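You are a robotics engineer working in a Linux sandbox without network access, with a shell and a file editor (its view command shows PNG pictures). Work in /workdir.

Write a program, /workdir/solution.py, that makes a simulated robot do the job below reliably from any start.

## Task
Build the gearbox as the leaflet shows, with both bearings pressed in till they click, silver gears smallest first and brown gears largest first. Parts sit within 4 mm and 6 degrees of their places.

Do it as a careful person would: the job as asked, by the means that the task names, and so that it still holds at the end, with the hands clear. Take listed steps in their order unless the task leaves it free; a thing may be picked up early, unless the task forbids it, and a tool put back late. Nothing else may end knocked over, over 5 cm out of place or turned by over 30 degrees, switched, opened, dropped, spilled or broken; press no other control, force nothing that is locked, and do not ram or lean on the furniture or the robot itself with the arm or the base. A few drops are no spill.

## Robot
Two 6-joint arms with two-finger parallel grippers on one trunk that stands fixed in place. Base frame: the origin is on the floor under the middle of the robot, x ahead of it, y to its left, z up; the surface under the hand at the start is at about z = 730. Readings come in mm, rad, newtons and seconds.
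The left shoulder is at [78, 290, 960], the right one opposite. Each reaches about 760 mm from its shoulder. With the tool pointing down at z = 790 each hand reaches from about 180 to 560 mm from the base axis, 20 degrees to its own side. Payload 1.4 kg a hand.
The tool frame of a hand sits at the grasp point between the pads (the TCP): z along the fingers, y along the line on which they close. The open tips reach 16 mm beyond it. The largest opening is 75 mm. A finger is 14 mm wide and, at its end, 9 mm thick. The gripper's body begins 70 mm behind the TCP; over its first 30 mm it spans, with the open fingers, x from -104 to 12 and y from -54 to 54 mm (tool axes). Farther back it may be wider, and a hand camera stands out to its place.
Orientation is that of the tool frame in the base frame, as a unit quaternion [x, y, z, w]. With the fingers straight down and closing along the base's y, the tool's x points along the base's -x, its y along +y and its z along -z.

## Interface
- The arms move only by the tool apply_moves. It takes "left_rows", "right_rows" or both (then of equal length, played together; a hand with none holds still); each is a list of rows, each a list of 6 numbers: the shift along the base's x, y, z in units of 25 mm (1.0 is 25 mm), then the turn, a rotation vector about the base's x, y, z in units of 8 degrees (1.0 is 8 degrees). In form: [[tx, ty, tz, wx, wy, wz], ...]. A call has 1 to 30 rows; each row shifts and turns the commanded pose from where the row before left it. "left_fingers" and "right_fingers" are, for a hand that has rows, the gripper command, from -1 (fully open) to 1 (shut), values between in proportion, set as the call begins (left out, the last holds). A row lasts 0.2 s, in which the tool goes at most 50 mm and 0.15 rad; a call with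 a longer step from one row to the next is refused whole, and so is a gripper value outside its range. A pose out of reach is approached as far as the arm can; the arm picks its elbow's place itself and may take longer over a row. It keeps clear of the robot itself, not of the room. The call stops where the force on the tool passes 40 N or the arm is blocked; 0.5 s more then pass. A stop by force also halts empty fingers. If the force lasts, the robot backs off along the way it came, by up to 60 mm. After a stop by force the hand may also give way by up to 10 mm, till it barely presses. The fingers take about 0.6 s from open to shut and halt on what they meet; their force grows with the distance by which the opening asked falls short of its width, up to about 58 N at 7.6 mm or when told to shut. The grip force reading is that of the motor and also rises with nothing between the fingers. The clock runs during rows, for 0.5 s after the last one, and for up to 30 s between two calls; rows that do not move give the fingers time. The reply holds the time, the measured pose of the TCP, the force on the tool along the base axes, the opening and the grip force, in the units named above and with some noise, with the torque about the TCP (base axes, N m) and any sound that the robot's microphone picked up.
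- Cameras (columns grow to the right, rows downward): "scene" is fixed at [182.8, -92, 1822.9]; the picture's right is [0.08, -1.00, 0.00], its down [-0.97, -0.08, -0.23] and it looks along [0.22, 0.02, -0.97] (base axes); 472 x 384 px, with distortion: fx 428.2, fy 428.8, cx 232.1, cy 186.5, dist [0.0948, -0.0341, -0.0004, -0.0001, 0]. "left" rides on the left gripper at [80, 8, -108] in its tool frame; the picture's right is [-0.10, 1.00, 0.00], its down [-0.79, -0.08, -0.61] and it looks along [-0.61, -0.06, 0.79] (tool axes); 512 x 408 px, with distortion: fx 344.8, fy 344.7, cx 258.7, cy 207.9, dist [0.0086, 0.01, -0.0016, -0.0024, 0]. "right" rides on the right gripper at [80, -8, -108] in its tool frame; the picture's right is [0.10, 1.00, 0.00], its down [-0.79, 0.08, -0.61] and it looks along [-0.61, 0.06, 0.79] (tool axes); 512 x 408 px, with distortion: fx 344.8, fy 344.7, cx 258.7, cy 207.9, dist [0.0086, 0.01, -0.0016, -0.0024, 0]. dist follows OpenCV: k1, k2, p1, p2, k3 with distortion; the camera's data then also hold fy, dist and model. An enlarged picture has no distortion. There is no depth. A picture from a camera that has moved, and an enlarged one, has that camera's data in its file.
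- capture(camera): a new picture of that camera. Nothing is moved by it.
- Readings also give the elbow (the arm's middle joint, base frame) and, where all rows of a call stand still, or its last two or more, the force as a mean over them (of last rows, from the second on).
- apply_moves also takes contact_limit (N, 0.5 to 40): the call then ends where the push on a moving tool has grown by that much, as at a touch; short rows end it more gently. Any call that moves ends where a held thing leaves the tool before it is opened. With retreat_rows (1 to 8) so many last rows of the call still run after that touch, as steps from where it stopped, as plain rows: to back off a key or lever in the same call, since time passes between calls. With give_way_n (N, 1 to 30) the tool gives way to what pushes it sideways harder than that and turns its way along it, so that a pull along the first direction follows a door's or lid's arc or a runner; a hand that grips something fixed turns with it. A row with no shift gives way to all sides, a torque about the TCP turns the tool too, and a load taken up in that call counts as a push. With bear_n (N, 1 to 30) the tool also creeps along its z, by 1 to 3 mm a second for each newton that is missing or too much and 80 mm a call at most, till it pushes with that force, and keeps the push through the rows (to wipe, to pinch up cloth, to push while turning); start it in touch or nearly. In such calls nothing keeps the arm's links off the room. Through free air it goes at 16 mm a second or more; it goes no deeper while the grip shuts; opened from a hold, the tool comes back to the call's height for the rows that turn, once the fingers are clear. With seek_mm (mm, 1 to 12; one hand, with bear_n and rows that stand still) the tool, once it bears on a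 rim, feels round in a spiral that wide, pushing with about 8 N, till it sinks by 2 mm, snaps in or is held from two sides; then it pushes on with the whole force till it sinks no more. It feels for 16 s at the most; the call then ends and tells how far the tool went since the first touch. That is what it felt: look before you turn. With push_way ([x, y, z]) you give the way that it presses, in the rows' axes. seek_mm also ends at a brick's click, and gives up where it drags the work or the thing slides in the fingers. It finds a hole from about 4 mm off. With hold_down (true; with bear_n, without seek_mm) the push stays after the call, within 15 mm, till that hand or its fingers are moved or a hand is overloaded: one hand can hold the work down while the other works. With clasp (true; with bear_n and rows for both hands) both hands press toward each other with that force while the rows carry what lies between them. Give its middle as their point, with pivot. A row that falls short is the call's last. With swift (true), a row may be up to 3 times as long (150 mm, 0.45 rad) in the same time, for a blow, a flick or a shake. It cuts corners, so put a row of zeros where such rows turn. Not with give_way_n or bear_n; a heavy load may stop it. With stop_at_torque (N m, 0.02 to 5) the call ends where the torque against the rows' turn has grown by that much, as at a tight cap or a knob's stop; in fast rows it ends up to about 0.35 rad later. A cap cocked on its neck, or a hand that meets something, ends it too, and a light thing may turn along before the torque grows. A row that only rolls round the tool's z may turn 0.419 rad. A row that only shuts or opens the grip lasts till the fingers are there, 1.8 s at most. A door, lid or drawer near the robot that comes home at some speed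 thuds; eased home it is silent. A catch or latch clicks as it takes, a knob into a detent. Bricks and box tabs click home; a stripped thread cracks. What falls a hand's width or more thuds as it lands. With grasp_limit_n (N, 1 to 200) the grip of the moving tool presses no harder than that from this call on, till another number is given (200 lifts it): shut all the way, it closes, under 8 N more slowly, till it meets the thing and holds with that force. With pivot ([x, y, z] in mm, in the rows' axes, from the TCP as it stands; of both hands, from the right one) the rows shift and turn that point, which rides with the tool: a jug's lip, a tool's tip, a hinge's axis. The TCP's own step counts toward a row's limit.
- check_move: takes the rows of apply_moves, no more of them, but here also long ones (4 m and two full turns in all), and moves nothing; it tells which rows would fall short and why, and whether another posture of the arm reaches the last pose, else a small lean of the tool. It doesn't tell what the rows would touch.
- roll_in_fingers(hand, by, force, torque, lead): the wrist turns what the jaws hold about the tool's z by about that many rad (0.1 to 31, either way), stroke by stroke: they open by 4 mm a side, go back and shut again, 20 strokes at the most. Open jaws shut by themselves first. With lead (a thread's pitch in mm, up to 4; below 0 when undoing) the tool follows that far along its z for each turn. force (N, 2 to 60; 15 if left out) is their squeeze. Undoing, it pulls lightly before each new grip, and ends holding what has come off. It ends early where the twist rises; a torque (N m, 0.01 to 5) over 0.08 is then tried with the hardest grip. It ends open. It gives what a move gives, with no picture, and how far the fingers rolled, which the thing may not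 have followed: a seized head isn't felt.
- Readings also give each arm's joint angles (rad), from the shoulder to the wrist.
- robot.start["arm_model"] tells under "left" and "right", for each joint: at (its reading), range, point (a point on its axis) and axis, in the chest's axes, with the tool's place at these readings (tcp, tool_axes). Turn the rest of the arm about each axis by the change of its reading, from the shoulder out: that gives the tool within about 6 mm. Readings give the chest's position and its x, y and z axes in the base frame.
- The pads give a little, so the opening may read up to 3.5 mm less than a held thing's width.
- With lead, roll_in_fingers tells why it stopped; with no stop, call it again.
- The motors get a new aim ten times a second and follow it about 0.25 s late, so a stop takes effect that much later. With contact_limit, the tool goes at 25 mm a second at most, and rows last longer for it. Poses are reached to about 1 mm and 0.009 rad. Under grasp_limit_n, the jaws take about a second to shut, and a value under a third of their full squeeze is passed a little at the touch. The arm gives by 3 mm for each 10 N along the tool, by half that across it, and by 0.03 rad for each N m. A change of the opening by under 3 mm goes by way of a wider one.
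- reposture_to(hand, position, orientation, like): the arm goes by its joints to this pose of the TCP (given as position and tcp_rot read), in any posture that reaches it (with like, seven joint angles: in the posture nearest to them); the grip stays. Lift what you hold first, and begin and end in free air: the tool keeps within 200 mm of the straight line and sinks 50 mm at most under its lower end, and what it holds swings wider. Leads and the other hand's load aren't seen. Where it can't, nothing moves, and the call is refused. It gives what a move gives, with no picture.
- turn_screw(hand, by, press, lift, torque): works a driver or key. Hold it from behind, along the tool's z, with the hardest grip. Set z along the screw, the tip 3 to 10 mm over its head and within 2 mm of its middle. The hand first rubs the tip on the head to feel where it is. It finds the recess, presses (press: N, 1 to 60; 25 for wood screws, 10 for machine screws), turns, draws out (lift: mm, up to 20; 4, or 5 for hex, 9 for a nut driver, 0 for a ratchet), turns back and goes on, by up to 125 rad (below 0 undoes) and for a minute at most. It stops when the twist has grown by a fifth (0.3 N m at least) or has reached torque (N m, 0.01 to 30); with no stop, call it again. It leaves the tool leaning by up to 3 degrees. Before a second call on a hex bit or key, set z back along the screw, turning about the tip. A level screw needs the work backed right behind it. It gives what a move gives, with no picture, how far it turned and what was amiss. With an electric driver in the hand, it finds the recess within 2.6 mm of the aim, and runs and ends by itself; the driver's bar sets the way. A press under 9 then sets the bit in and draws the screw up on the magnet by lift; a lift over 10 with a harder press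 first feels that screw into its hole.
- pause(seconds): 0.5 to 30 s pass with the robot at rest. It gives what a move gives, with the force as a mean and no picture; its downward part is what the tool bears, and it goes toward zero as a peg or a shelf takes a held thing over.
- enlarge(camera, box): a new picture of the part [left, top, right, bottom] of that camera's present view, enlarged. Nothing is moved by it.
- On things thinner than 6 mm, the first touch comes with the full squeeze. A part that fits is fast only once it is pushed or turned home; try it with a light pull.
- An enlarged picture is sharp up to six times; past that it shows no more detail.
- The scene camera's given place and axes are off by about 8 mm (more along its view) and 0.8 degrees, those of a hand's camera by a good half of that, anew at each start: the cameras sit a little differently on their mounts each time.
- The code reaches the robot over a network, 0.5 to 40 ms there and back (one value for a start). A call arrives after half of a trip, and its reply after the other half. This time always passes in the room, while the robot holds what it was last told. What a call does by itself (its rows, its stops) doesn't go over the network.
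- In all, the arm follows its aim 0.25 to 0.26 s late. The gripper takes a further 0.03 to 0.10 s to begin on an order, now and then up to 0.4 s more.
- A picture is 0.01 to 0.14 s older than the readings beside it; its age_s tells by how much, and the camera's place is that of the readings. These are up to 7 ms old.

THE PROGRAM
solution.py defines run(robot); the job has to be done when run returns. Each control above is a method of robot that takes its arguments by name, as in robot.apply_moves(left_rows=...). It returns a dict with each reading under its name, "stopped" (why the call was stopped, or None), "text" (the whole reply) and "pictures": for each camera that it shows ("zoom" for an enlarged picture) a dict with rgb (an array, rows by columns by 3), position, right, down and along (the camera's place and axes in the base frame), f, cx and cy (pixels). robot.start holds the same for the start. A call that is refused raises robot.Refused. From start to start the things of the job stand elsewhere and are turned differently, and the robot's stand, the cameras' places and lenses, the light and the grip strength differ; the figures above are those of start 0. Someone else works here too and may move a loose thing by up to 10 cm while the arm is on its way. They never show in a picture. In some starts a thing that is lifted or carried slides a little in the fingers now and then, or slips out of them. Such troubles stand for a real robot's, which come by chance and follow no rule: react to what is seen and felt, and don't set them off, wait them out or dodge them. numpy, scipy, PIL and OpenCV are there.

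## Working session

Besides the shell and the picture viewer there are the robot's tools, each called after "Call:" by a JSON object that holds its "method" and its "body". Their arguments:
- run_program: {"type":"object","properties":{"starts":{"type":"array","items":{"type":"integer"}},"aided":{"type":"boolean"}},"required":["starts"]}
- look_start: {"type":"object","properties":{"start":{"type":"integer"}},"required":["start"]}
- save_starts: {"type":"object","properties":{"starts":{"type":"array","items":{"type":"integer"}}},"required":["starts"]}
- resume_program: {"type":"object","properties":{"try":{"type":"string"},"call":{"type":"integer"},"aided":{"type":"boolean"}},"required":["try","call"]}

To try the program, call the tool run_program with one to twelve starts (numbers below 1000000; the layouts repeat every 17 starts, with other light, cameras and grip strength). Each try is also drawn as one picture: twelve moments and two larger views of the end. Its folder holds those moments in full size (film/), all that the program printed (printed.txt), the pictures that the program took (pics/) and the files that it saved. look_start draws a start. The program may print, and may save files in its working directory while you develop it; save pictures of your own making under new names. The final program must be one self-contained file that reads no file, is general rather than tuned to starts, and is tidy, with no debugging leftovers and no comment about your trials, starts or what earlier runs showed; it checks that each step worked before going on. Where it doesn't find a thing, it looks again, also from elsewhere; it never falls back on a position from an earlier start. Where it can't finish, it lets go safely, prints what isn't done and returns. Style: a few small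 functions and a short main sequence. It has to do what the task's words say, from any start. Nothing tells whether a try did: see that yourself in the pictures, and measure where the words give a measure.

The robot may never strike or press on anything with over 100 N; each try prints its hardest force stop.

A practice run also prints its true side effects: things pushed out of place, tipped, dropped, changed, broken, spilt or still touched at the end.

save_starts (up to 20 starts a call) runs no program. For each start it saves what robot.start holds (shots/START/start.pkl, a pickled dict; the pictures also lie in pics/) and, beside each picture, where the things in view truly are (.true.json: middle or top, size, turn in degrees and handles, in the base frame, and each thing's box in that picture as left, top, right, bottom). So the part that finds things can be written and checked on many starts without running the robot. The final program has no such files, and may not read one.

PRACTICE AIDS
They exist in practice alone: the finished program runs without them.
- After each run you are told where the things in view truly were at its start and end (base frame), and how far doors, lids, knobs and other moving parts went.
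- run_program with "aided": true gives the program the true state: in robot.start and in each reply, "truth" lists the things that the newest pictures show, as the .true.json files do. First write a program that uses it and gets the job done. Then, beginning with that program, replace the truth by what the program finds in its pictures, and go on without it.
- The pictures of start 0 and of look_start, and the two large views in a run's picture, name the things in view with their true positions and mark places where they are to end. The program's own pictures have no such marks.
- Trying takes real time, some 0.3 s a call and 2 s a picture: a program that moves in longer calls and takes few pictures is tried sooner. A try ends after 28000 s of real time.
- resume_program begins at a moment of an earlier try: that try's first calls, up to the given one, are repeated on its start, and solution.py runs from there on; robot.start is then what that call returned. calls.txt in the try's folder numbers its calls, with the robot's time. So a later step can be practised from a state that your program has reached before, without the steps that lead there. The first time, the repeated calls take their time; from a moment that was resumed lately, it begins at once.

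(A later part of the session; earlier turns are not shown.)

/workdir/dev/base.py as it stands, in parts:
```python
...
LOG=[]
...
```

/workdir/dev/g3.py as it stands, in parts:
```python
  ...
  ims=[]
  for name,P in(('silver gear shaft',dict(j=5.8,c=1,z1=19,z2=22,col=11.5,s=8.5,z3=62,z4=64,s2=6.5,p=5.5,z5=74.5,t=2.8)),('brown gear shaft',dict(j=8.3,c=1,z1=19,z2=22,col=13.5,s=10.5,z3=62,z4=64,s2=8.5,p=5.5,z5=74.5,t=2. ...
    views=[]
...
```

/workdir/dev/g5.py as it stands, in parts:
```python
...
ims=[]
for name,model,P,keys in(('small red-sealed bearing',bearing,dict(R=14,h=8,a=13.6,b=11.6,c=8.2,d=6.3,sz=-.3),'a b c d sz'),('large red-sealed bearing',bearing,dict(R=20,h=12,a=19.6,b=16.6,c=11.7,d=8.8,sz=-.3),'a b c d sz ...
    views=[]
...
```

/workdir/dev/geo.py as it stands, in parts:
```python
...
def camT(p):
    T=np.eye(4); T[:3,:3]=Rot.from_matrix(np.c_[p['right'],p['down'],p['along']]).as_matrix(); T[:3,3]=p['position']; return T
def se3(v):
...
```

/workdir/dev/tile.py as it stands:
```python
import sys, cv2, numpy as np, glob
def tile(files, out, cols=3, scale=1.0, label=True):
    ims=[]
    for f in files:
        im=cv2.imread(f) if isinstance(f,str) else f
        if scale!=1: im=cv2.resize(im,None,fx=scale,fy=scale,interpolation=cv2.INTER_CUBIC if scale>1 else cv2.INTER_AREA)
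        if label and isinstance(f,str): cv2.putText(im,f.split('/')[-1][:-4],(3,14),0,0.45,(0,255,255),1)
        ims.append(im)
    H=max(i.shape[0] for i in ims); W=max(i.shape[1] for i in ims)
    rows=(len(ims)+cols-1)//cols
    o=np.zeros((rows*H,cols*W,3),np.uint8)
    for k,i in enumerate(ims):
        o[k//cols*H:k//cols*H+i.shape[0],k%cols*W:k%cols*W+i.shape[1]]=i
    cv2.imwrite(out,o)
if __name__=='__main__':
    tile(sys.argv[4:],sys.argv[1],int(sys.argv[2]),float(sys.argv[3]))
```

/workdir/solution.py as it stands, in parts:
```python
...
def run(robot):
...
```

View /workdir/dev/t.png

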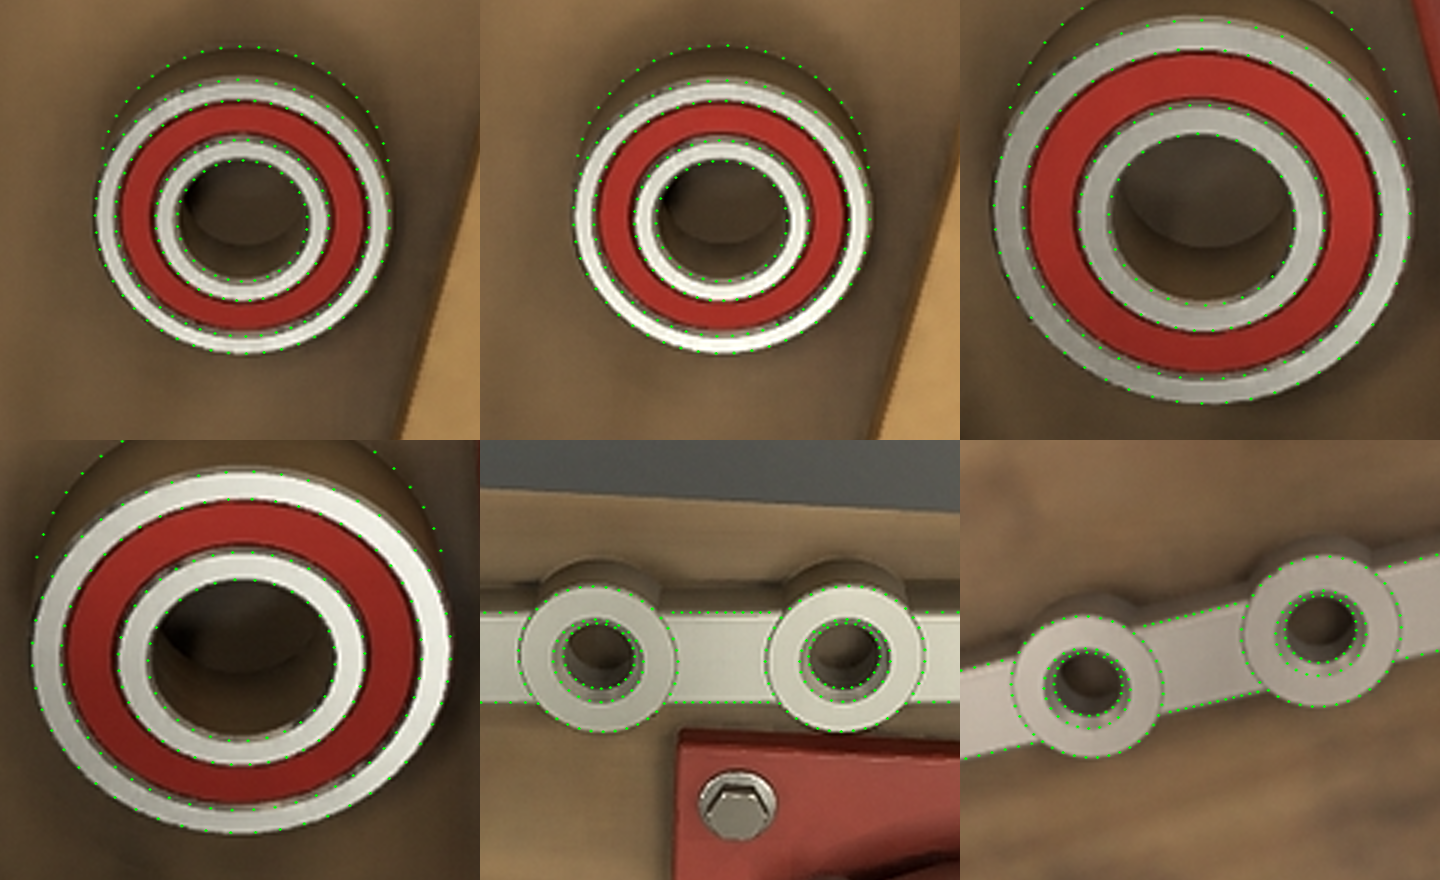

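```bash
mkdir -p /workdir/src; cd /workdir/src; cat > a_head.py <<'E'
"""Builds the gearbox: bearings, shafts, gears and bridge, in the leaflet's order.

Everything is found by fitting edge models to pictures of the hand cameras. The housing
serves as the gauge that tells how a hand truly stands. Lengths are in mm, angles in
degrees, poses are 4 x 4 matrices in the base frame.
"""
import cv2
import numpy as np
from numpy.linalg import inv, norm
from scipy.spatial.transform import Rotation

TABLE = 730.0
SAFE = TABLE + 112          # whatever travels stays above this
RANDOM = np.random.default_rng(0)


class Setback(Exception):
    """A step did not work; it is tried again from a fresh look."""


# ---------------------------------------------------------------- poses

def pose(position=(0, 0, 0), rotation=(0, 0, 0)):
    """Pose(s) from position(s) and rotation vector(s)."""
    position, rotation = np.broadcast_arrays(np.asarray(position, float), np.radians(rotation))
    result = np.tile(np.eye(4), position.shape[:-1] + (1, 1))
    matrices = Rotation.from_rotvec(rotation.reshape(-1, 3)).as_matrix()
    result[..., :3, :3] = matrices.reshape(result[..., :3, :3].shape)
    result[..., :3, 3] = position
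    return result


def turn(axis, angle):
    return pose(rotation=np.multiply.outer(angle, np.eye(3)["xyz".index(axis)]))


def rotation_of(poses):
    return Rotation.from_matrix(poses[..., :3, :3]).as_rotvec(degrees=True)


def carry(poses, points):
    """The points, given in the frame of the pose(s), in the outer frame."""
    moved = np.atleast_2d(points) @ np.swapaxes(poses[..., :3, :3], -1, -2) + poses[..., None, :3, 3]
    return moved if np.ndim(points) > 1 else moved[..., 0, :]


def nudged(poses, about, shift, rotation):
    """The pose(s) turned about a point and shifted, in the outer frame."""
    return pose(about + shift, rotation) @ pose(-about) @ poses


def heading(vector):
    return np.degrees(np.arctan2(vector[..., 1], vector[..., 0]))


def tilt_of(placed):
    return np.degrees(np.arccos(np.clip(placed[2, 2], -1, 1)))


def unit(vectors):
    return vectors / (norm(vectors, axis=-1, keepdims=True) + 1e-12)


E
cat > b_models.py <<'E'
# ---------------------------------------------------------------- shapes
# An edge model is an array of rows: a point, then the direction of the edge there.

def circle(radius, z, count, x=0.0, y=0.0):
    angle = np.arange(count) * 2 * np.pi / count
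    cos, sin = np.cos(angle), np.sin(angle)
    return np.c_[x + radius * cos, y + radius * sin, 0 * cos + z, -sin, cos, 0 * cos]


def line(start, end, count):
    start, span = np.array(start, float), np.subtract(end, start)
    return np.c_[start + np.outer((np.arange(count) + 0.5) / count, span), np.tile(unit(span), (count, 1))]


def carry_edges(poses, edges):
    points = carry(poses, edges[:, :3])
    return np.concatenate([points, carry(poses, edges[:, :3] + edges[:, 3:]) - points], -1).reshape(-1, 6)


class Thing:
    """Something that can be seen. Its frame has the origin under its middle and z up."""
    round = True            # it may stand at any turn about its z
    colour = None           # "brown", "silver" or "red", judged at self.patches
    good = 0.55             # the least share of its edges that a picture must show

    def __init__(self, name, radius, height, seat=(0, 0, 0)):
        self.name, self.radius, self.height, self.seat = name, radius, height, pose(seat)
        self.middle = np.array([0, 0, height / 2])
        self.size = radius
        self.pose, self.score, self.fitted = None, 0.0, False

    @property
    def place(self):
        return carry(self.pose, self.middle)

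    def edges(self, eye, texture=False):
        """The edges that show from the eye, which is given in the thing's own frame."""
        return self.outline

    def facing(self, poses, eye):
        return poses

    def rests(self, count):
        """Batches of random ways in which it may rest on a spot."""
        tilt = RANDOM.normal(0, 14, (count, 3)) * [1, 1, 0] * (RANDOM.random((count, 1)) < 0.4)
        lift = np.outer(self.radius * np.sin(np.radians(norm(tilt, axis=1))), [0, 0, 1])
        return [pose(lift, tilt) @ turn("z", RANDOM.uniform(0, 360, count))]

    def body(self):
        """Convex lumps of points that enclose it."""
        return [np.vstack([circle(self.radius, z, 16)[:, :3] for z in (0, self.height)])]


class Bearing(Thing):
    colour, good = "red", 0.65

    def __init__(self, name, radius, height, seat):
        super().__init__(name, radius, height, seat)
        self.outline = np.vstack([circle(share * radius, height, count)
                                  for share, count in ((0.98, 48), (0.845, 48), (0.577, 36), (0.436, 28))])
        self.patches = circle(0.71 * radius, height, 24)[:, :3]


class Gear(Thing):
    def __init__(self, name, teeth, seat):
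        pitch = 0.8 * teeth
        super().__init__(name, pitch - 0.6, 13.0, seat)
        self.colour = "brown" if "brown" in name else "silver"
        bore = 10.85 if self.colour == "brown" else 8.85
        root, tip, face = pitch - 2.0, pitch + 1.2, 11.5
        tooth = np.vstack([line((root, 1.72 * side, face), (tip, 0.63 * side, face), 4)[1:3] for side in (1, -1)]
                          + [circle(tip, face, 1), circle(root, face, 2 * teeth)[1:2]])
        self.outline = np.vstack([carry_edges(turn("z", np.arange(teeth) * 360 / teeth), tooth),
                                  circle(bore + 3.3, 13, 36), circle(bore + 1, 13, 36), circle(bore, 12, 40)])
        self.patches = circle((bore + 1 + root) / 2, 12, 24)[:, :3]


class Shaft(Thing):
    good = 0.5

    def __init__(self, name, journal, spline, seat):
        super().__init__(name, spline, 78.0, seat)
        self.colour = "brown" if "brown" in name else "silver"
        collar = spline + 3.1
        self.profile = np.array([(0, journal - 1), (1, journal), (19.3, journal), (19.31, collar), (22.4, collar),
                                 (22.41, spline), (61, spline), (63.2, spline - 2), (63.21, 5.6), (74.5, 5.6), (78, 3)])
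        self.size = 22.0
        self.patches = line((0, 0, 25), (0, 0, 70), 24)[:, :3]

    def edges(self, eye, texture=False):
        parts = [circle(radius, z, int(3 * radius)) for z, radius in self.profile]
        for index, count in ((1, 10), (3, 2), (5, 20), (8, 8)):
            (low, radius), high = self.profile[index], self.profile[index + 1, 0]
            graze = np.degrees(np.arccos(min(radius / norm(eye[:2]), 1)))
            angles = [graze, -graze] + ([-35, 0, 35] if texture and index == 5 else [])
            parts.append(carry_edges(turn("z", heading(eye) + np.array(angles)),
                                     line((radius, 0, low), (radius, 0, high), count)))
        edges = np.vstack(parts)
        ray = edges[:, None, :3] + unit(eye - edges[:, :3])[:, None] * np.r_[0.5, 1:12, 12:60:2][:, None]
        inside = norm(ray[..., :2], axis=-1) < np.interp(ray[..., 2], *self.profile.T, 0, 0) - 0.15
        return edges[~inside.any(1)]

    def facing(self, poses, eye):
        return poses @ turn("z", heading(carry(inv(poses), eye)))

    def rests(self, count):
        lying = (pose((0, 0, 11)) @ turn("z", RANDOM.uniform(0, 360, count))
                 @ turn("y", RANDOM.normal(90, 6, count)) @ pose(-self.middle))
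        return [np.tile(np.eye(4), (count // 2, 1, 1)), lying]

    def body(self):
        return [np.vstack([circle(radius, z, 12)[:, :3] for z, radius in self.profile[index:index + 2]])
                for index in (1, 3, 5)] + [np.vstack([circle(5.6, z, 12)[:, :3] for z in (63, 78)])]


class Bridge(Thing):
    round, colour = False, "silver"
    HOLES = ((-78, 4.6), (-21.6, 6.3), (21.6, 6.3), (78, 4.6))

    def __init__(self, name, seat):
        super().__init__(name, 9.0, 12.0, seat)
        self.size = 55.0
        rings = [circle(radius, z, count, y=y) for y, bore in self.HOLES
                 for radius, z, count in ((13.95, 12, 32), (bore + 1.6, 12, 20), (bore, 10.1, 20))]
        sides = [line((x, start, 10.8), (x, end, 10.8), 10)
                 for x in (-8.6, 8.6) for start, end in ((-66, -34), (-9, 9), (34, 66))]
        self.outline = np.vstack(rings + sides)
        self.patches = np.array([(0, y, 11) for y in (-60, -50, -40, -4, 4, 40, 50, 60)], float)

    def rests(self, count):
        return [turn("z", RANDOM.uniform(0, 180, count))]

    def body(self):
        bar = np.array([(x, y, z) for x in (-9, 9) for y in (-78, 78) for z in (1, 11)], float)
        return [bar] + [np.vstack([circle(14, z, 12, y=y)[:, :3] for z in (0, 12)]) for y, _ in self.HOLES]


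class Housing(Thing):
    round, colour, good = False, "red", 0.6
    BOSSES = [(side * x, y) for x, y in ((56.4, 0), (34.6, 84), (41.8, -84.1)) for side in (1, -1)]
    SEATS = ((21.6, 18, 15.3, 7.3, 26.2), (-21.6, 24, 21.25, 9.8, 21.9))

    def __init__(self):
        super().__init__("housing", 75.0, 40.0)
        parts = []
        for side in (1, -1):
            parts += [line((74.3 * side, -112, 8.9), (74.3 * side, 112, 8.9), 30),
                      line((-72, 114.2 * side, 8.9), (72, 114.2 * side, 8.9), 20),
                      circle(7.3, 8.9, 14, 63, 103.2 * side), circle(7.3, 8.9, 14, -63, 103.2 * side),
                      circle(6.9, 77.8, 20, y=78 * side), circle(2.5, 86.4, 10, y=78 * side)]
        for x, y in self.BOSSES:
            parts += [circle(7.2, 30.2, 14, x, y), circle(3.3, 30.2, 10, x, y)]
        for wall in (self.wall(58.16, 98.2, 0.672), self.wall(52.27, 91.62, 0.617)):
            parts.append(wall[norm(wall[:, None, :2] - self.BOSSES, axis=2).min(1) > 10])
        self.casting = np.vstack(parts)
        self.outline = np.vstack([self.casting] + [
            circle(radius, z, 32, y=y) for y, outer, inner, hole, floor in self.SEATS
            for radius, z in ((outer, 30), (inner, 30), (hole, floor))])
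        self.patches = np.array([(x, y, 9) for x in (-68, 68) for y in (-80, -55, -30, 30, 55, 80)]
                                + [(x, y, 9) for x in (-25, 0, 25) for y in (-108, 108)], float)

    @staticmethod
    def wall(width, length, power):
        angle = np.linspace(0, 2 * np.pi, 2001)
        y = length * np.sign(np.sin(angle)) * abs(np.sin(angle)) ** power
        x = (width - 0.0665 * y) * np.sign(np.cos(angle)) * abs(np.cos(angle)) ** power
        way = np.r_[0, np.cumsum(np.hypot(np.diff(x), np.diff(y)))]
        even = np.linspace(0, way[-1], 481)
        points = np.c_[np.interp(even, way, x), np.interp(even, way, y), 0 * even + 30]
        return np.c_[points[1::3], unit(points[2::3] - points[:-1:3])]

    def rests(self, count):
        return [pose(rotation=RANDOM.normal(0, (3, 3, 6), (count, 3)))]

    def body(self):
        def prism(ring, top):
            return np.vstack([np.c_[ring[:, :2], 0 * ring[:, 0] + z] for z in (0, top)])
        plate = np.array([(75, 115), (-75, 115), (-75, -115), (75, -115)])
        return ([prism(plate, 9), prism(self.wall(58.2, 98.2, 0.672)[::4], 30)]
                + [prism(circle(7.2, 0, 10, x, y), 30) for x, y in self.BOSSES]
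                + [prism(circle(7.3, 0, 10, x, y), 15) for x in (-63, 63) for y in (-103, 103)]
                + [prism(circle(7, 0, 10, y=y), 87) for y in (-78, 78)])


class Fingers(Thing):
    """The outline of both fingers as their camera sees it, in the tool frame."""
    round, good = False, 0.75
    CORNERS = np.array([(-34.9, 0, -24.6), (-7.3, 0.2, 16), (5.3, 0.1, 16.1), (6.2, 2.7, 16.2),
                        (6.3, 7.6, -11.9), (7.5, 18.8, -41)])

    def __init__(self, opening):
        super().__init__("fingers", 40.0, 0.0)
        corners = self.CORNERS + (0, opening / 2, 0)
        one = np.vstack([line(corners[i], corners[i + 1], count) for i, count in enumerate((20, 10, 6, 24, 20))])
        self.outline = np.vstack([one, one * (1, -1, 1, 1, -1, 1)])


def leaflet_parts():
    """The parts in the order in which they go in, each with its place in the housing."""
    small, large = 21.6, -21.6
    return [Bearing("small bearing", 14, 8, (0, small, 26)), Bearing("large bearing", 20, 12, (0, large, 22)),
            Shaft("silver shaft", 5.7, 8.4, (0, small, 14.7)), Shaft("brown shaft", 8.2, 10.3, (0, large, 14.7)),
            Gear("large brown gear", 34, (0, large, 37)), Gear("small silver gear", 20, (0, small, 37)),
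            Gear("medium brown gear", 30, (0, large, 50)), Gear("medium silver gear", 24, (0, small, 50)),
            Gear("small brown gear", 25, (0, large, 63)), Gear("large silver gear", 29, (0, small, 63)),
            Bridge("bridge", (0, 0, 77.8))]


E
cat > c_vision.py <<'E'
# ---------------------------------------------------------------- seeing

def sample(image, u, v):
    return cv2.remap(image, u.astype(np.float32), v.astype(np.float32), cv2.INTER_LINEAR)


class View:
    """One enlarged picture, with the pose of its camera."""

    def __init__(self, picture, camera):
        self.rgb, self.f, self.camera = np.ascontiguousarray(picture["rgb"]), picture["f"], camera
        self.lens = np.array([[self.f, 0, picture["cx"], 0], [0, self.f, picture["cy"], 0], [0, 0, 1, 0]])
        image = cv2.GaussianBlur(np.sqrt(self.rgb.astype(np.float32) / 255 + 0.02), (0, 0), 1.0)
        self.slope = gx, gy = cv2.Sobel(image, -1, 1, 0, scale=1 / 8), cv2.Sobel(image, -1, 0, 1, scale=1 / 8)
        power = (gx * gx + gy * gy).mean(2)
        self.faint = float(np.clip(2 * np.sqrt(np.quantile(power, 0.4)), 0.003, 0.006))
        self.field = np.dstack([(gx * gx - gy * gy).mean(2), (2 * gx * gy).mean(2), power])
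        self.field /= power[..., None] + self.faint ** 2
        self.hide([])

    @property
    def eye(self):
        return self.camera[:3, 3]

    def hide(self, lumps):
        """Leaves out what these convex lumps cover."""
        self.shown = np.ones(self.rgb.shape[:2], np.float32)
        for lump in lumps:
            hull = cv2.convexHull(self.pixels(lump).clip(-9999, 9999).astype(np.int32))
            cv2.fillConvexPoly(self.shown, hull, 0)
        self.shown = cv2.erode(self.shown, np.ones((7, 7)), borderValue=0)
        field = self.field * self.shown[..., None]
        self.levels = [np.dstack([cv2.GaussianBlur(field[..., :2], (0, 0), blur), self.shown])
                       for blur in (3.0, 1.5, 0.3)]

    def pixels(self, points):
        image = carry(self.lens @ inv(self.camera), points)
        return image[..., :2] / np.maximum(image[..., 2:], 1)

    def on_plane(self, pixels, z):
        rays = np.c_[(pixels - self.lens[:2, 2]) / self.f, np.ones(len(pixels))] @ self.camera[:3, :3].T
        return self.eye + rays * ((z - self.eye[2]) / np.minimum(rays[:, 2], -0.05))[:, None]

    def trace(self, edges, poses):
        """Pixel places and pixel directions of the edges, for each pose."""
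        matrix = (self.lens @ inv(self.camera) @ poses).astype(np.float32)
        edges = edges.astype(np.float32)
        point, way = matrix[..., :3] @ edges[:, :3].T + matrix[..., 3:], matrix[..., :3] @ edges[:, 3:].T
        u, v = point[:, 0] / point[:, 2], point[:, 1] / point[:, 2]
        return u, v, way[:, 0] - u * way[:, 2], way[:, 1] - v * way[:, 2]

    def rate(self, thing, poses, level=2, most=400):
        """For each pose, the share of the thing's edges that the picture shows."""
        poses = thing.facing(poses, self.eye)
        edges = thing.edges(np.median(carry(inv(poses[:50]), self.eye), axis=0), texture=True)
        edges = edges[np.sort(RANDOM.permutation(len(edges))[:most])]
        u, v, du, dv = self.trace(edges, poses)
        field = sample(self.levels[level], u, v)
        match = (field[..., 0] * (dv * dv - du * du) - field[..., 1] * 2 * du * dv) / (du * du + dv * dv + 1e-9)
        shown = field[..., 2].sum(1)
        return match.sum(1) / np.maximum(shown, (0.3 if thing.size > 50 else 0.75) * len(edges))

    def offsets(self, pixels, normals, reach):
        """How far along its normal the nearest clear edge lies from each pixel, and how sure that is."""
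        steps = np.arange(-reach - 1, reach + 1.1, 0.5)
        u, v = (pixels[:, axis, None] + steps * normals[:, axis, None] for axis in (0, 1))
        gx, gy = (sample(slope, u, v) for slope in self.slope)
        nx, ny = normals[:, 0, None, None], normals[:, 1, None, None]
        across, along = norm(gx * nx + gy * ny, axis=2) / 1.73, norm(gy * nx - gx * ny, axis=2) / 1.73
        inner = across[:, 1:-1]
        peak = (inner > across[:, :-2]) & (inner >= across[:, 2:]) & (inner > 2 * along[:, 1:-1])
        merit = peak * inner / (inner + 0.01) * np.exp(-(steps[1:-1] / reach) ** 2)
        row, best = np.arange(len(pixels)), merit.argmax(1) + 1
        before, top, after = across[row, best - 1], across[row, best], across[row, best + 1]
        offset = steps[best] + 0.25 * (before - after) / np.minimum(before - 2 * top + after, -1e-9)
        weight = (merit.max(1) > 0) * top ** 2 / (top ** 2 + self.faint ** 2) * sample(self.shown, u, v).min(1)
        return np.where(weight > 0, offset, 0), weight

    def snap(self, thing, placed, reaches=(3, 2, 2), stiffness=10.0):
        """Draws the thing's edges onto those of the picture; stiffness holds its turn back."""
        for reach in reaches:
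            edges = thing.edges(carry(inv(placed), self.eye))
            u, v, du, dv = (values[0] for values in self.trace(edges, placed[None]))
            normals = unit(np.c_[-dv, du])
            offset, weight = self.offsets(np.c_[u, v], normals, reach)
            local = carry(inv(self.camera) @ placed, edges[:, :3])
            pull = np.c_[normals, -(normals * local[:, :2]).sum(1) / local[:, 2]] * self.f / local[:, 2:]
            pull, about = pull @ self.camera[:3, :3].T, carry(placed, thing.middle)
            slope = np.c_[pull, np.cross(carry(placed, edges[:, :3]) - about, pull)]
            step = np.zeros(6)
            for _ in range(4):
                trust = weight / (1 + ((offset - slope @ step) / (0.3 * reach)) ** 2)
                step = np.linalg.solve(slope.T @ (slope * trust[:, None]) + np.diag([0.01] * 3 + [stiffness] * 3),
                                       slope.T @ (trust * offset))
            placed = nudged(placed, about, step[:3], np.degrees(step[3:]))
        return placed

    def scatter(self, thing, poses, pixels):
        """The poses, each jolted so that the thing's edges move by about so many pixels."""
        about = carry(poses, thing.middle)
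        ray = about - self.eye
        step = pixels * norm(ray[0]) / self.f
        noise = RANDOM.normal(size=(len(poses), 7)) * step * RANDOM.random((len(poses), 1))
        return nudged(poses, about, noise[:, :3] + ray * noise[:, 6:] / thing.size * 0.7,
                      np.degrees(noise[:, 3:6] / thing.size) * (1.6, 1.6, 1))

    def fit(self, thing, poses):
        """Climbs from these guesses to the best pose. Returns its score and the pose."""
        for level, pixels in ((0, 4), (0, 3), (0, 3), (1, 2), (1, 2), (1, 1.5)):
            best = poses[np.argsort(-self.rate(thing, poses, level, 150))[:15]]
            poses = np.concatenate([best, self.scatter(thing, np.repeat(best, 20, 0), pixels)])
        best = poses[np.argsort(-self.rate(thing, poses, 1))[[0, 5, 25]]]
        snapped = np.array([self.snap(thing, guess, (4, 3, 2, 2)) for guess in best])
        scores = self.rate(thing, snapped)
        return scores.max(), snapped[scores.argmax()]

    def has_colour(self, thing, placed):
        u, v = self.pixels(carry(placed, thing.patches)).T[:, None]
        colours = sample(self.rgb, u, v)[sample(self.shown, u, v) > 0.5].astype(float) + 1
        if len(colours) < 3:
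            return False
        red, green, blue = colours.T
        brown = (blue < 0.36 * red) & (green < 0.72 * red) & (green > 1.3 * blue)
        is_red = (green < 0.62 * red) & (green < 1.35 * blue + 8)
        return {"brown": brown, "red": is_red, "silver": ~brown & ~is_red}[thing.colour].mean() > 0.5

    def believes(self, thing, score, placed):
        return score > thing.good and self.has_colour(thing, placed)

    def search(self, thing, near=None, within=np.inf, count=16000):
        """Looks for the thing at rest on the table. Returns (score, pose), or None."""
        busy = np.argwhere(cv2.GaussianBlur(self.field[..., 2], (0, 0), 9) * self.shown > 0.25)[:, ::-1]
        found = []
        for rests in thing.rests(count) if len(busy) else []:
            middle = carry(rests, thing.middle)
            z = TABLE + middle[:, 2] + RANDOM.normal(3, 4, len(rests))
            spots = self.on_plane(RANDOM.choice(busy, len(rests)) + RANDOM.random((len(rests), 2)), z)
            keep = np.full(len(spots), True) if near is None else norm(spots[:, :2] - near[:2], axis=1) < within
            poses, spots = (pose(spots - middle) @ rests)[keep], spots[keep]
            scores = self.rate(thing, poses, 0, 70) if len(poses) else np.zeros(1)
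            for _ in range(3):
                if scores.max() < 0.15:
                    break
                close = norm(spots - spots[scores.argmax()], axis=1) < max(12, 0.4 * thing.size)
                score, placed = self.fit(thing, poses[np.argsort(-scores * close)[:min(200, close.sum())]])
                scores[close] = 0
                lowest = carry(placed, np.vstack(thing.body()))[:, 2].min() - TABLE
                if -22 < lowest < 32 and placed[2, 2] > -0.5 and self.believes(thing, score, placed):
                    found.append((score, placed))
        return max(found, key=lambda result: result[0], default=None)


E
cd /workdir/dev; cat > lib.py <<'E'
import glob, json, pickle, sys, time
src=''.join(open(f).read() for f in sorted(glob.glob('/workdir/src/[a-y]_*.py')))
exec(compile(src,'/workdir/dev/all.py','exec')); open('/workdir/dev/all.py','w').write(src)
from tile import tile
np.set_printoptions(precision=2,suppress=True,linewidth=200)
cv2.setNumThreads(1)
def camT(p):
    T=np.eye(4); T[:3,:3]=Rotation.from_matrix(np.c_[p['right'],p['down'],p['along']]).as_matrix(); T[:3,3]=p['position']; return T
def loadpic(f):
    p=json.load(open(f[:-4]+'.json')); p['rgb']=cv2.imread(f)[:,:,::-1].copy(); return p
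def draw(view,thing,T,s=1,col=(0,255,0),im=None):
    if im is None: im=cv2.resize(view.rgb[:,:,::-1],None,fx=s,fy=s,interpolation=cv2.INTER_CUBIC)
    if thing is None: return im
    E=thing.edges(carry(inv(T),view.eye))
    for u in (view.pixels(carry(T,E[:,:3]))+.5)*s-.5:
        if np.abs(u).max()<1e4: cv2.circle(im,(int(u[0]*16),int(u[1]*16)),12,col,-1,cv2.LINE_AA,4)
    return im
def short(n): return n.replace('red-sealed ','').replace('gear shaft','shaft').replace('shaft bridge','bridge')
E
cat > v1.py <<'E'
from lib import *
parts={p.name:p for p in leaflet_parts()}
for run in('008_start5','008_start6'):
  L=pickle.load(open(f'../runs/{run}/log.pkl','rb'))['log']
  for i,e in enumerate(L[5:],5):
    t=e.get('t') or L[i+1]['t']; p=e['zooms'][-1]; th=parts[short(e['tag'])]; t0=time.time()
    k=.6; q=dict(p,rgb=cv2.resize(p['rgb'],None,fx=k,fy=k,interpolation=cv2.INTER_AREA),f=p['f']*k,cx=(p['cx']+.5)*k-.5,cy=(p['cy']+.5)*k-.5) if th.name!='bridge' else p
    v=View(q,camT(p)); r=v.search(th)
    print(run[-1],i,th.name,'%.2fs'%(time.time()-t0),None if r is None else ('%.2f'%r[0],carry(r[1],th.middle)-t['centre'],round(tilt_of(r[1])),t.get('tilt',0)))
E
python3 v1.py
```

```text
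5 5 silver shaft 1.24s None
5 6 silver shaft 0.61s ('0.64', array([ 18.49, -20.54,  -6.39]), 97, 101)
5 7 silver shaft 1.00s None
5 8 small silver gear 0.28s ('0.84', array([  4.03,  -9.35, -10.3 ]), 1, 0)
5 9 small silver gear 0.34s ('0.87', array([ 9.21, -7.16, -6.85]), 2, 0)
5 10 small silver gear 0.27s ('0.73', array([ 70.08, -26.15,  -6.15]), 44, 0)
5 11 medium silver gear 0.32s ('0.89', array([-1.12,  0.11, -2.66]), 1, 0)
5 12 medium silver gear 0.27s ('0.77', array([102.07, -24.36,  -4.41]), 30, 0)
5 13 medium silver gear 0.34s ('0.92', array([ 0.57,  1.09, -1.97]), 0, 0)
5 14 large silver gear 0.29s ('0.69', array([-1.01, -0.45, -3.  ]), 0, 0)
5 15 large silver gear 0.32s ('0.95', array([ 0.38, -6.04, 25.83]), 34, 0)
5 16 large silver gear 0.30s ('0.82', array([-0.81,  2.64, -3.15]), 0, 0)
5 17 brown shaft 0.62s ('0.69', array([ 0.25, -0.38, -1.56]), 0, 0)
5 18 brown shaft 0.59s ('0.63', array([ 3.17,  5.71, -2.86]), 2, 0)
5 19 brown shaft 0.62s ('0.61', array([-0.11,  3.79, -3.86]), 0, 0)
5 20 large brown gear 0.20s ('0.78', array([ 2.74, -9.67, -4.96]), 3, 0)
5 21 large brown gear 0.20s None
5 22 large brown gear 0.25s ('0.69', array([ 9.49, -7.78, -5.31]), 2, 0)
5 23 medium brown gear 0.24s ('0.75', array([  1.67, -11.43,  -7.95]), 2, 0)
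5 24 medium brown gear 0.21s None
5 25 medium brown gear 0.26s ('0.72', array([ 7.25, -5.43, -6.16]), 2, 0)
5 26 small brown gear 0.18s ('0.78', array([-2.59,  1.72, -1.22]), 1, 0)
5 27 small brown gear 0.17s None
5 28 small brown gear 0.15s ('0.73', array([-0.96,  3.4 ,  1.11]), 1, 0)
5 29 bridge 0.23s ('0.94', array([-0.23,  1.88, -0.16]), 2, 0)
5 30 bridge 0.23s ('0.88', array([202.48, 132.6 ,  -5.38]), 32, 0)
5 31 bridge 0.23s ('0.91', array([181.54, 174.32,   8.51]), 32, 0)
5 32 small bearing 0.17s ('0.99', array([ -1.43, -13.06,  -6.11]), 2, 0)
5 33 small bearing 0.18s ('0.99', array([ -0.71, -12.61,  -5.29]), 2, 0)
5 34 small bearing 0.18s ('0.98', array([ 5.97, -9.18, -6.62]), 2, 0)
5 35 large bearing 0.20s ('0.99', array([ -7.24, -16.86,  -6.13]), 3, 0)
5 36 large bearing 0.19s ('0.99', array([ -3.77, -18.95,  -3.17]), 3, 0)
5 37 large bearing 0.21s ('1.00', array([ -4.98, -18.65,  -4.4 ]), 3, 0)
6 5 silver shaft 1.17s ('0.56', array([ 7.88, -1.15, -2.52]), 1, 0)
6 6 silver shaft 0.76s ('0.60', array([ 7.6 , -1.97,  2.96]), 1, 0)
6 7 silver shaft 0.64s ('0.53', array([5.57, 2.24, 0.19]), 1, 0)
6 8 small silver gear 0.33s ('0.98', array([-13.21, -56.68, -12.84]), 59, 0)
6 9 small silver gear 0.32s ('0.96', array([ 12.33, -28.48, -16.84]), 38, 0)
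6 10 small silver gear 0.28s None
6 11 medium silver gear 0.22s None
6 12 medium silver gear 0.22s ('0.96', array([49.72, 12.4 ,  0.78]), 39, 13)
6 13 medium silver gear 0.20s ('0.83', array([ 5.89, 26.29,  2.46]), 12, 13)
6 14 large silver gear 0.20s ('0.87', array([ 0.39, -5.99,  4.28]), 2, 0)
6 15 large silver gear 0.21s ('0.89', array([103.42,  15.4 , -14.82]), 30, 0)
6 16 large silver gear 0.20s ('0.77', array([51.87, 30.3 , 13.66]), 43, 0)
6 17 brown shaft 0.80s ('0.70', array([ 3.67, 20.23, -4.83]), 5, 0)
6 18 brown shaft 0.63s ('0.61', array([ 6.3 , 28.31,  6.22]), 5, 0)
6 19 brown shaft 0.79s ('0.69', array([-6.08, 23.35, -5.67]), 4, 0)
6 20 large brown gear 0.30s ('0.82', array([ 6.57, 11.63, -4.14]), 4, 0)
6 21 large brown gear 0.30s None
6 22 large brown gear 0.29s ('0.83', array([-1.6 , 15.07, -6.4 ]), 4, 0)
6 23 medium brown gear 0.22s ('0.78', array([ 1.83, -1.02,  1.71]), 0, 0)
6 24 medium brown gear 0.18s None
6 25 medium brown gear 0.20s ('0.80', array([2.15, 4.89, 2.19]), 0, 0)
6 26 small brown gear 0.21s ('0.79', array([ 7.86, -0.43, -5.4 ]), 4, 0)
6 27 small brown gear 0.21s None
6 28 small brown gear 0.20s ('0.82', array([ 5.6 ,  7.89, -8.2 ]), 5, 0)
6 29 bridge 0.33s None
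6 30 bridge 0.31s ('0.95', array([297.88, 165.33,  -3.75]), 23, 0)
6 31 bridge 0.29s ('0.91', array([ 4.69, 11.22, -4.56]), 3, 0)
6 32 small bearing 0.19s ('0.98', array([0.28, 1.11, 2.85]), 1, 0)
6 33 small bearing 0.17s ('0.97', array([1.92, 4.17, 4.89]), 1, 0)
6 34 small bearing 0.19s ('0.98', array([0.49, 1.4 , 4.11]), 1, 0)
6 35 large bearing 0.18s ('0.91', array([-2.16, -4.87,  3.87]), 21, 22)
6 36 large bearing 0.24s None
6 37 large bearing 0.26s ('0.90', array([-0.11, -3.01,  6.26]), 22, 22)
```

```bash
cd /workdir/src; cat > d_arm.py <<'E'
# ---------------------------------------------------------------- an arm

DOWN = turn("y", 180)


def camera_pose(picture):
    result = pose(picture["position"])
    result[:3, :3] = Rotation.from_matrix(np.c_[picture["right"], picture["down"], picture["along"]]).as_matrix()
    return result


def finger_lumps(opening):
    """Both fingers as convex lumps in the tool frame: a thin end and a flaring root each."""
    end = [(x, y, z) for z, thick, xs in ((16, 3, (-7, 6)), (-12, 8, (-26, 7))) for x in xs for y in (0, thick)]
    root = end[4:] + [(x, y, -60) for x in (-60, 8) for y in (0, 28)]
    return [(np.array(lump) + (0, opening / 2, 0)) * (1, side, 1) for lump in (end, root) for side in (1, -1)]


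class Arm:
    """One arm with its camera. Its readings are corrected by what the pictures have shown."""

    def __init__(self, robot, name):
        self.robot, self.name, self.reply = robot, name, robot.start
        self.side = 1 if name == "left" else -1
        self.base = np.array([60.0, 300.0 * self.side, 960.0])
        picture = robot.start["pictures"][name]
        self.f, self.centre = picture["f"], np.array([picture["cx"], picture["cy"]])
        self.read_camera = camera_pose(picture)
        self.mount = self.read_mount = inv(self.read_tool()) @ self.read_camera
        self.shift, self.lean = np.zeros(3), np.zeros(3)
        self.gauged = False

    def read_tool(self):
        rotation = Rotation.from_quat(self.reply[self.name + "_tcp_rot"]).as_rotvec(degrees=True)
        return pose(self.reply[self.name + "_position"], rotation)

    @property
    def opening(self):
        return self.reply[self.name + "_width"]

    @property
    def tool(self):
        return self.corrected(self.read_camera @ inv(self.mount))

    def corrected(self, tools, sign=1):
        about = tools[..., :3, 3]
        return nudged(tools, about, sign * self.shift, sign * carry(turn("z", heading(about - self.base)), self.lean))

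    def settle_error(self, true_tool):
        read = self.read_camera @ inv(self.mount)
        self.shift = true_tool[:3, 3] - read[:3, 3]
        self.lean = carry(turn("z", -heading(read[:3, 3] - self.base)), rotation_of(true_tool @ inv(read)))

    def strain(self, tools):
        """How near the joints are to their ends at these poses: 0 is easy, above 1 is out of reach."""
        tools = self.corrected(tools, -1)
        x, z = tools[..., :3, 0], tools[..., :3, 2]
        wrist = tools[..., :3, 3] - 166.7 * z - 44 * x - self.base
        out = unit(wrist * (1, 1, 0))
        left = np.cross((0, 0, 1), out)
        pitch = np.arctan2((z * out).sum(-1), -z[..., 2])
        link = np.sin(pitch)[..., None] * out - np.cos(pitch)[..., None] * (0, 0, 1)
        far, high = ((wrist - 73.7 * link) * out).sum(-1) - 20, (wrist - 73.7 * link)[..., 2]
        span = np.hypot(far, high)
        bend = np.arccos(np.clip((span ** 2 - 264 ** 2 - 252.2 ** 2) / (2 * 264 * 252.2), -1, 1))
        shoulder = np.arctan2(far, high) - np.arctan2(252.2 * np.sin(bend), 264 + 252.2 * np.cos(bend))
        ahead = np.cross(left, link)
        roll = np.arctan2((np.cross(ahead, x) * z).sum(-1), (ahead * x).sum(-1))
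        nod = np.pi - pitch - shoulder - bend - 0.24
        return np.max([(span - 470) / 44, (200 - span) / 60, (abs(nod) - 1.3) / 0.2, (abs(roll) - 1.5) / 0.48,
                       (shoulder - 1.6) / 0.4, (-0.5 - shoulder) / 0.5, (abs((z * left).sum(-1)) - 0.5) / 0.45,
                       (200 - norm(tools[..., :2, 3], axis=-1)) / 40, 0 * span], axis=0)

    def send(self, rows, **options):
        rows = (np.array(rows, float) / ((25,) * 3 + (8,) * 3)).tolist()
        self.note(self.robot.apply_moves(**{self.name + "_rows": rows}, **options))
        return self.reply["stopped"]

    def note(self, reply):
        self.reply = reply
        self.read_camera = self.read_tool() @ self.read_mount

    def rest(self, seconds):
        self.note(self.robot.pause(seconds=seconds))

    def polar(self, tool):
        spoke = tool[:3, 3] - self.base
        return np.r_[heading(spoke), norm(spoke[:2]), spoke[2], rotation_of(turn("z", -heading(spoke)) @ tool @ DOWN)]

    def from_polar(self, values):
        spoke = np.stack([values[..., 1], 0 * values[..., 1], values[..., 2]], -1)
        return pose(self.base) @ turn("z", values[..., 0]) @ pose(spoke, values[..., 3:]) @ DOWN

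    def move(self, target, pace=1.0, **options):
        """Goes to the pose, easing in and out, on an arc round the arm's base. Tells what stopped it."""
        start, end = self.polar(self.tool), self.polar(target)
        for count in range(1, 200):
            share = (1 - np.cos(np.linspace(0, np.pi, count + 1))) / 2
            path = self.from_polar(start + np.outer(share, end - start))
            rows = np.c_[np.diff(path[:, :3, 3], axis=0), rotation_of(path[1:] @ inv(path[:-1]))]
            if norm(rows[:, :3], axis=1).max() < 42 * pace and norm(rows[:, 3:], axis=1).max() < 8.3:
                break
        for first in range(0, count, 30):
            if self.send(rows[first:first + 30], **options):
                break
        return self.reply["stopped"]

    def travel(self, target, pace=1.0, **options):
        """A move through free air, after which the arm has come to rest."""
        stretched = max(self.strain(target), self.strain(self.tool)) > 0.6
        if self.move(target, pace * (0.5 if stretched else 1), **options):
            raise Setback(f"the {self.name} arm was stopped: {self.reply['stopped']}")
        self.rest(2.0 if stretched else 0.5)

    def park(self):
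        home = self.from_polar(np.array([45.0 * self.side, 200, 40, 0, 0, 0]))
        if norm((home - self.tool)[:3, 3]) > 40:
            self.move(home)

    def view_pose(self, point, distance, swing=0.0):
        """A tool pose from which the camera has the point in the free half of its picture."""
        pitch, extra = (grid.ravel() for grid in np.meshgrid(np.arange(0, 50, 5.0), np.arange(0, 200, 10.0)))
        tools = turn("z", heading(point - self.base) + swing) @ turn("y", -pitch) @ DOWN
        sight = np.outer(distance + extra, unit(np.array([0, -0.3, 1]))) @ self.mount[:3, :3].T + self.mount[:3, 3]
        tools[:, :3, 3] = point - np.einsum("nij,nj->ni", tools[:, :3, :3], sight)
        cost = pitch + extra / 3 + 1000 * np.maximum(self.strain(tools) - 0.5, 0) + 1e4 * (tools[:, 2, 3] < SAFE + 16)
        return tools[cost.argmin()]

    def look(self, points=None, least=100):
        """A picture, enlarged round the points, or round the upper middle without them."""
        middle, width = np.array([256.0, 0]), least
        if points is not None:
            local = carry(inv(self.tool @ self.mount), points)
            pixels = local[:, :2] / np.maximum(local[:, 2:], 20) * self.f + self.centre
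            middle = (pixels.min(0) + pixels.max(0)) / 2
            width = np.clip((np.ptp(pixels, axis=0) * (1, 1.25)).max(), least, 510)
        size = np.array([width, width / 1.25])
        corner = np.clip(middle - size / 2, 0, (512, 408) - size)
        picture = self.robot.enlarge(camera=self.name, box=np.r_[corner, corner + size].round().tolist())
        picture = picture["pictures"]["zoom"]
        self.read_camera = camera_pose(picture)
        view = View(picture, self.tool @ self.mount)
        view.hide([carry(self.tool, lump) for lump in finger_lumps(self.opening)])
        return view

    def gauge_fingers(self):
        """Finds where the fingers truly are for the camera."""
        fingers = Fingers(self.opening)
        view = self.look(carry(self.tool, fingers.outline[:, :3]), 260)
        view.hide([])
        guesses = self.tool @ pose(RANDOM.normal(0, 4.5, (3000, 3)))
        guesses = guesses[np.argsort(-view.rate(fingers, guesses, 0))[:6]]
        fits = np.array([view.snap(fingers, guess, (8, 5, 3, 2, 2), 1e12) for guess in guesses])
        scores = view.rate(fingers, fits)
        if scores.max() > fingers.good:
            self.mount, self.gauged = inv(fits[scores.argmax()]) @ view.camera, True


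E
python3 - <<'E'
import re
s=open('/workdir/src/c_vision.py').read()
old=s[s.index("        match = (field[..., 0] *"):s.index("    def offsets")]
new='''        wanted = np.stack([dv * dv - du * du, -2 * du * dv], 1) * (field[..., 2] / (du * du + dv * dv + 1e-9))[:, None]
        shown = field[..., 2].sum(1)
        match = sum((field[..., k] * wanted[:, k]).sum(1) - field[..., k].sum(1) * wanted[:, k].sum(1) / (shown + 1)
                    for k in (0, 1))
        return match / np.maximum(shown, (0.3 if thing.size > 50 else 0.75) * len(edges))

'''
open('/workdir/src/c_vision.py','w').write(s.replace(old,new))
E
cat > /workdir/dev/mk.py <<'E'
import glob,sys
src=''.join(open(f).read() for f in sorted(glob.glob('/workdir/src/[a-y]_*.py')))
for f in sys.argv[1:]: src+='\n\n'+open(f).read()
open('/workdir/solution.py','w').write(src.rstrip('\n')+'\n'); compile(src,'s','exec'); print(src.count('\n'),'lines')
E
cat > /workdir/dev/x_survey.py <<'E'
import pickle,time
cv2.setNumThreads(1); np.set_printoptions(precision=2,suppress=True,linewidth=200)
def pack(arm,v,tag): return dict(tag=tag,h=arm.name,jpg=cv2.imencode('.png',v.rgb)[1],f=v.f,cx=v.lens[0,2],cy=v.lens[1,2],camera=v.camera,tool=arm.tool,w=arm.opening)
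def run(robot):
    arms=[Arm(robot,'left'),Arm(robot,'right')]; H=Housing(); LOG=[]
    for arm,other in(arms,arms[::-1]):
        other.park()
        for k in range(3):
            arm.travel(arm.view_pose(np.array([400,0,TABLE]) if H.pose is None else H.place,420 if H.pose is None else 320,0))
            if not arm.gauged: arm.gauge_fingers(); print(arm.name,arm.gauged,arm.mount[:3,3])
            v=arm.look(None,510 if H.pose is None else 400); t=time.time(); r=v.search(H); LOG.append(pack(arm,v,'H'))
            print(arm.name,time.time()-t,None if r is None else(r[0],r[1][:3,3],rotation_of(r[1])))
            if r is None: continue
            first=H.pose is None
            H.pose=pose(np.r_[(r[1] if first else H.pose)[:2,3],TABLE],(0,0,heading(r[1][:3,0])))
            arm.settle_error(H.pose@inv(r[1])@arm.tool); print(arm.shift,arm.lean)
            if not first: break
        if H.pose is None: continue
        ys=[y for y in(-270,-90,90,270) if y*arm.side>0]; ys.sort(key=abs)
        for y,xs in zip(ys,((-60,90,240),(240,90,-60))):
            for x in xs:
                arm.travel(arm.view_pose(H.pose[:3,3]+(x,y,0),340))
                for w in(260,320): LOG.append(pack(arm,arm.look(None,w),(x,y,w)))
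    print(arm.reply['time'])
    pickle.dump(dict(log=LOG,H=H.pose),open('log.pkl','wb'))
E
cd /workdir; python3 dev/mk.py dev/x_survey.py
```

```text
610 lines
```

Call:
{"method": "run_program", "body": {"starts": [0,11]}}

```text
start 0: the program ran to its end; ended at 24 s after 22 calls; force stops 0; side effects: none; picture: runs/012_start0/film.png
truly, at the start (base frame, mm): silver gear shaft middle [324.0, 161.0, 777.0], turned -79.0 degrees; small silver gear middle [271.0, -85.0, 736.0], turned -106.0 degrees; medium silver gear middle [510.0, -319.0, 736.0], turned 180.0 degrees; large silver gear middle [555.0, -241.0, 740.0], turned -61.0 degrees; brown gear shaft middle [272.0, 164.0, 769.0], turned -168.0 degrees; large brown gear middle [554.0, 60.0, 740.0], turned -5.0 degrees; medium brown gear middle [606.0, 319.0, 736.0], turned -103.0 degrees; small brown gear middle [338.0, -251.0, 736.0], turned -164.0 degrees; shaft bridge middle [420.0, -231.0, 736.0], turned -89.0 degrees; small red-sealed bearing middle [633.0, 134.0, 734.0], turned -151.0 degrees; large red-sealed bearing middle [538.0, 134.0, 740.0], turned 179.0 degrees; cork clutch disc middle [368.0, -435.0, 744.0], turned -90.0 degrees; shaft block middle [376.0, 202.0, 742.0], turned -91.0 degrees; cork clutch disc middle [368.0, -579.0, 744.0], turned -76.0 degrees; ribbed drain board middle [440.0, -507.0, 736.0], turned -90.0 degrees; cork clutch disc middle [512.0, -435.0, 744.0], turned -62.0 degrees
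truly, at the end (base frame, mm): silver gear shaft middle [324.0, 161.0, 777.0], turned -79.0 degrees; small silver gear middle [271.0, -85.0, 736.0], turned -106.0 degrees; medium silver gear middle [510.0, -319.0, 736.0], turned 180.0 degrees; large silver gear middle [555.0, -241.0, 740.0], turned -61.0 degrees; brown gear shaft middle [272.0, 164.0, 769.0], turned -168.0 degrees; large brown gear middle [554.0, 60.0, 740.0], turned -5.0 degrees; medium brown gear middle [606.0, 319.0, 736.0], turned -103.0 degrees; small brown gear middle [338.0, -251.0, 736.0], turned -164.0 degrees; shaft bridge middle [420.0, -231.0, 736.0], turned -89.0 degrees; small red-sealed bearing middle [633.0, 134.0, 734.0], turned -151.0 degrees; large red-sealed bearing middle [538.0, 134.0, 740.0], turned 179.0 degrees; yellow bump stop middle [340.0, 480.0, 741.0], turned -90.0 degrees; black spring cap middle [440.0, 460.0, 739.0], turned -90.0 degrees; long gear tray middle [545.0, -5.0, 735.0], turned -90.0 degrees; shaft block middle [376.0, 202.0, 742.0], turned -91.0 degrees; spring collar middle [340.0, 710.0, 739.0], turned -90.0 degrees
left True [  84.89    5.43 -110.45]
left 0.5833272933959961 None
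left 0.33695220947265625 None
left 0.36206912994384766 None
right True [  79.65   -8.87 -103.29]
right 0.535804271697998 None
right 0.4886913299560547 None
right 0.41986846923828125 None
24.3

start 11: the program ran to its end; ended at 63 s after 70 calls; force stops 0; side effects: none; picture: runs/012_start11/film.png
truly, at the start (base frame, mm): silver gear shaft middle [471.0, 53.0, 777.0], turned -177.0 degrees; small silver gear middle [377.0, -103.0, 736.0], turned -129.0 degrees; medium silver gear middle [446.0, -264.0, 736.0], turned 12.0 degrees; large silver gear middle [625.0, 104.0, 740.0], turned 18.0 degrees; brown gear shaft middle [397.0, 229.0, 742.0], turned 13.0 degrees; large brown gear middle [666.0, -8.0, 740.0], turned 22.0 degrees; medium brown gear middle [490.0, 278.0, 736.0], turned -83.0 degrees; small brown gear middle [757.0, -365.0, 736.0], turned 42.0 degrees; shaft bridge middle [452.0, -364.0, 736.0], turned 29.0 degrees; small red-sealed bearing middle [548.0, -31.0, 742.0], turned -102.0 degrees; large red-sealed bearing middle [629.0, 209.0, 736.0], turned 34.0 degrees; yellow bump stop middle [440.0, 380.0, 741.0], turned -90.0 degrees; spring collar middle [440.0, 610.0, 739.0], turned -90.0 degrees; black spring cap middle [540.0, 360.0, 739.0], turned -90.0 degrees; shaft block middle [444.0, 103.0, 742.0], turned -94.0 degrees; long gear tray middle [645.0, -105.0, 735.0], turned -90.0 degrees
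truly, at the end (base frame, mm): silver gear shaft middle [471.0, 53.0, 777.0], turned -177.0 degrees; small silver gear middle [377.0, -103.0, 736.0], turned -129.0 degrees; medium silver gear middle [446.0, -264.0, 736.0], turned 12.0 degrees; large silver gear middle [625.0, 104.0, 740.0], turned 18.0 degrees; brown gear shaft middle [397.0, 229.0, 742.0], turned 13.0 degrees; large brown gear middle [666.0, -8.0, 740.0], turned 22.0 degrees; medium brown gear middle [490.0, 278.0, 736.0], turned -83.0 degrees; small brown gear middle [757.0, -365.0, 736.0], turned 42.0 degrees; shaft bridge middle [452.0, -364.0, 736.0], turned 29.0 degrees; small red-sealed bearing middle [548.0, -31.0, 742.0], turned -102.0 degrees; large red-sealed bearing middle [629.0, 209.0, 736.0], turned 34.0 degrees; cork clutch disc middle [468.0, -535.0, 744.0], turned -90.0 degrees; cork clutch disc middle [612.0, -535.0, 744.0], turned -62.0 degrees; ribbed drain board middle [540.0, -607.0, 736.0], turned -90.0 degrees; cork clutch disc middle [468.0, -679.0, 744.0], turned -76.0 degrees; yellow bump stop middle [440.0, 380.0, 741.0], turned -90.0 degrees
left True [  83.24   11.69 -107.73]
left 0.8687026500701904 (np.float32(0.6558693), array([ 483.28, -132.41,  748.7 ]), array([-1.43, -3.92, -2.42]))
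[17.31 -6.92 -2.11] [-1.4   3.93  0.05]
left 0.36802148818969727 None
left 0.44292736053466797 None
right True [  80.75   -1.83 -110.11]
right 0.613955020904541 None
right 0.4669058322906494 None
right 0.3486790657043457 None
62.4
```

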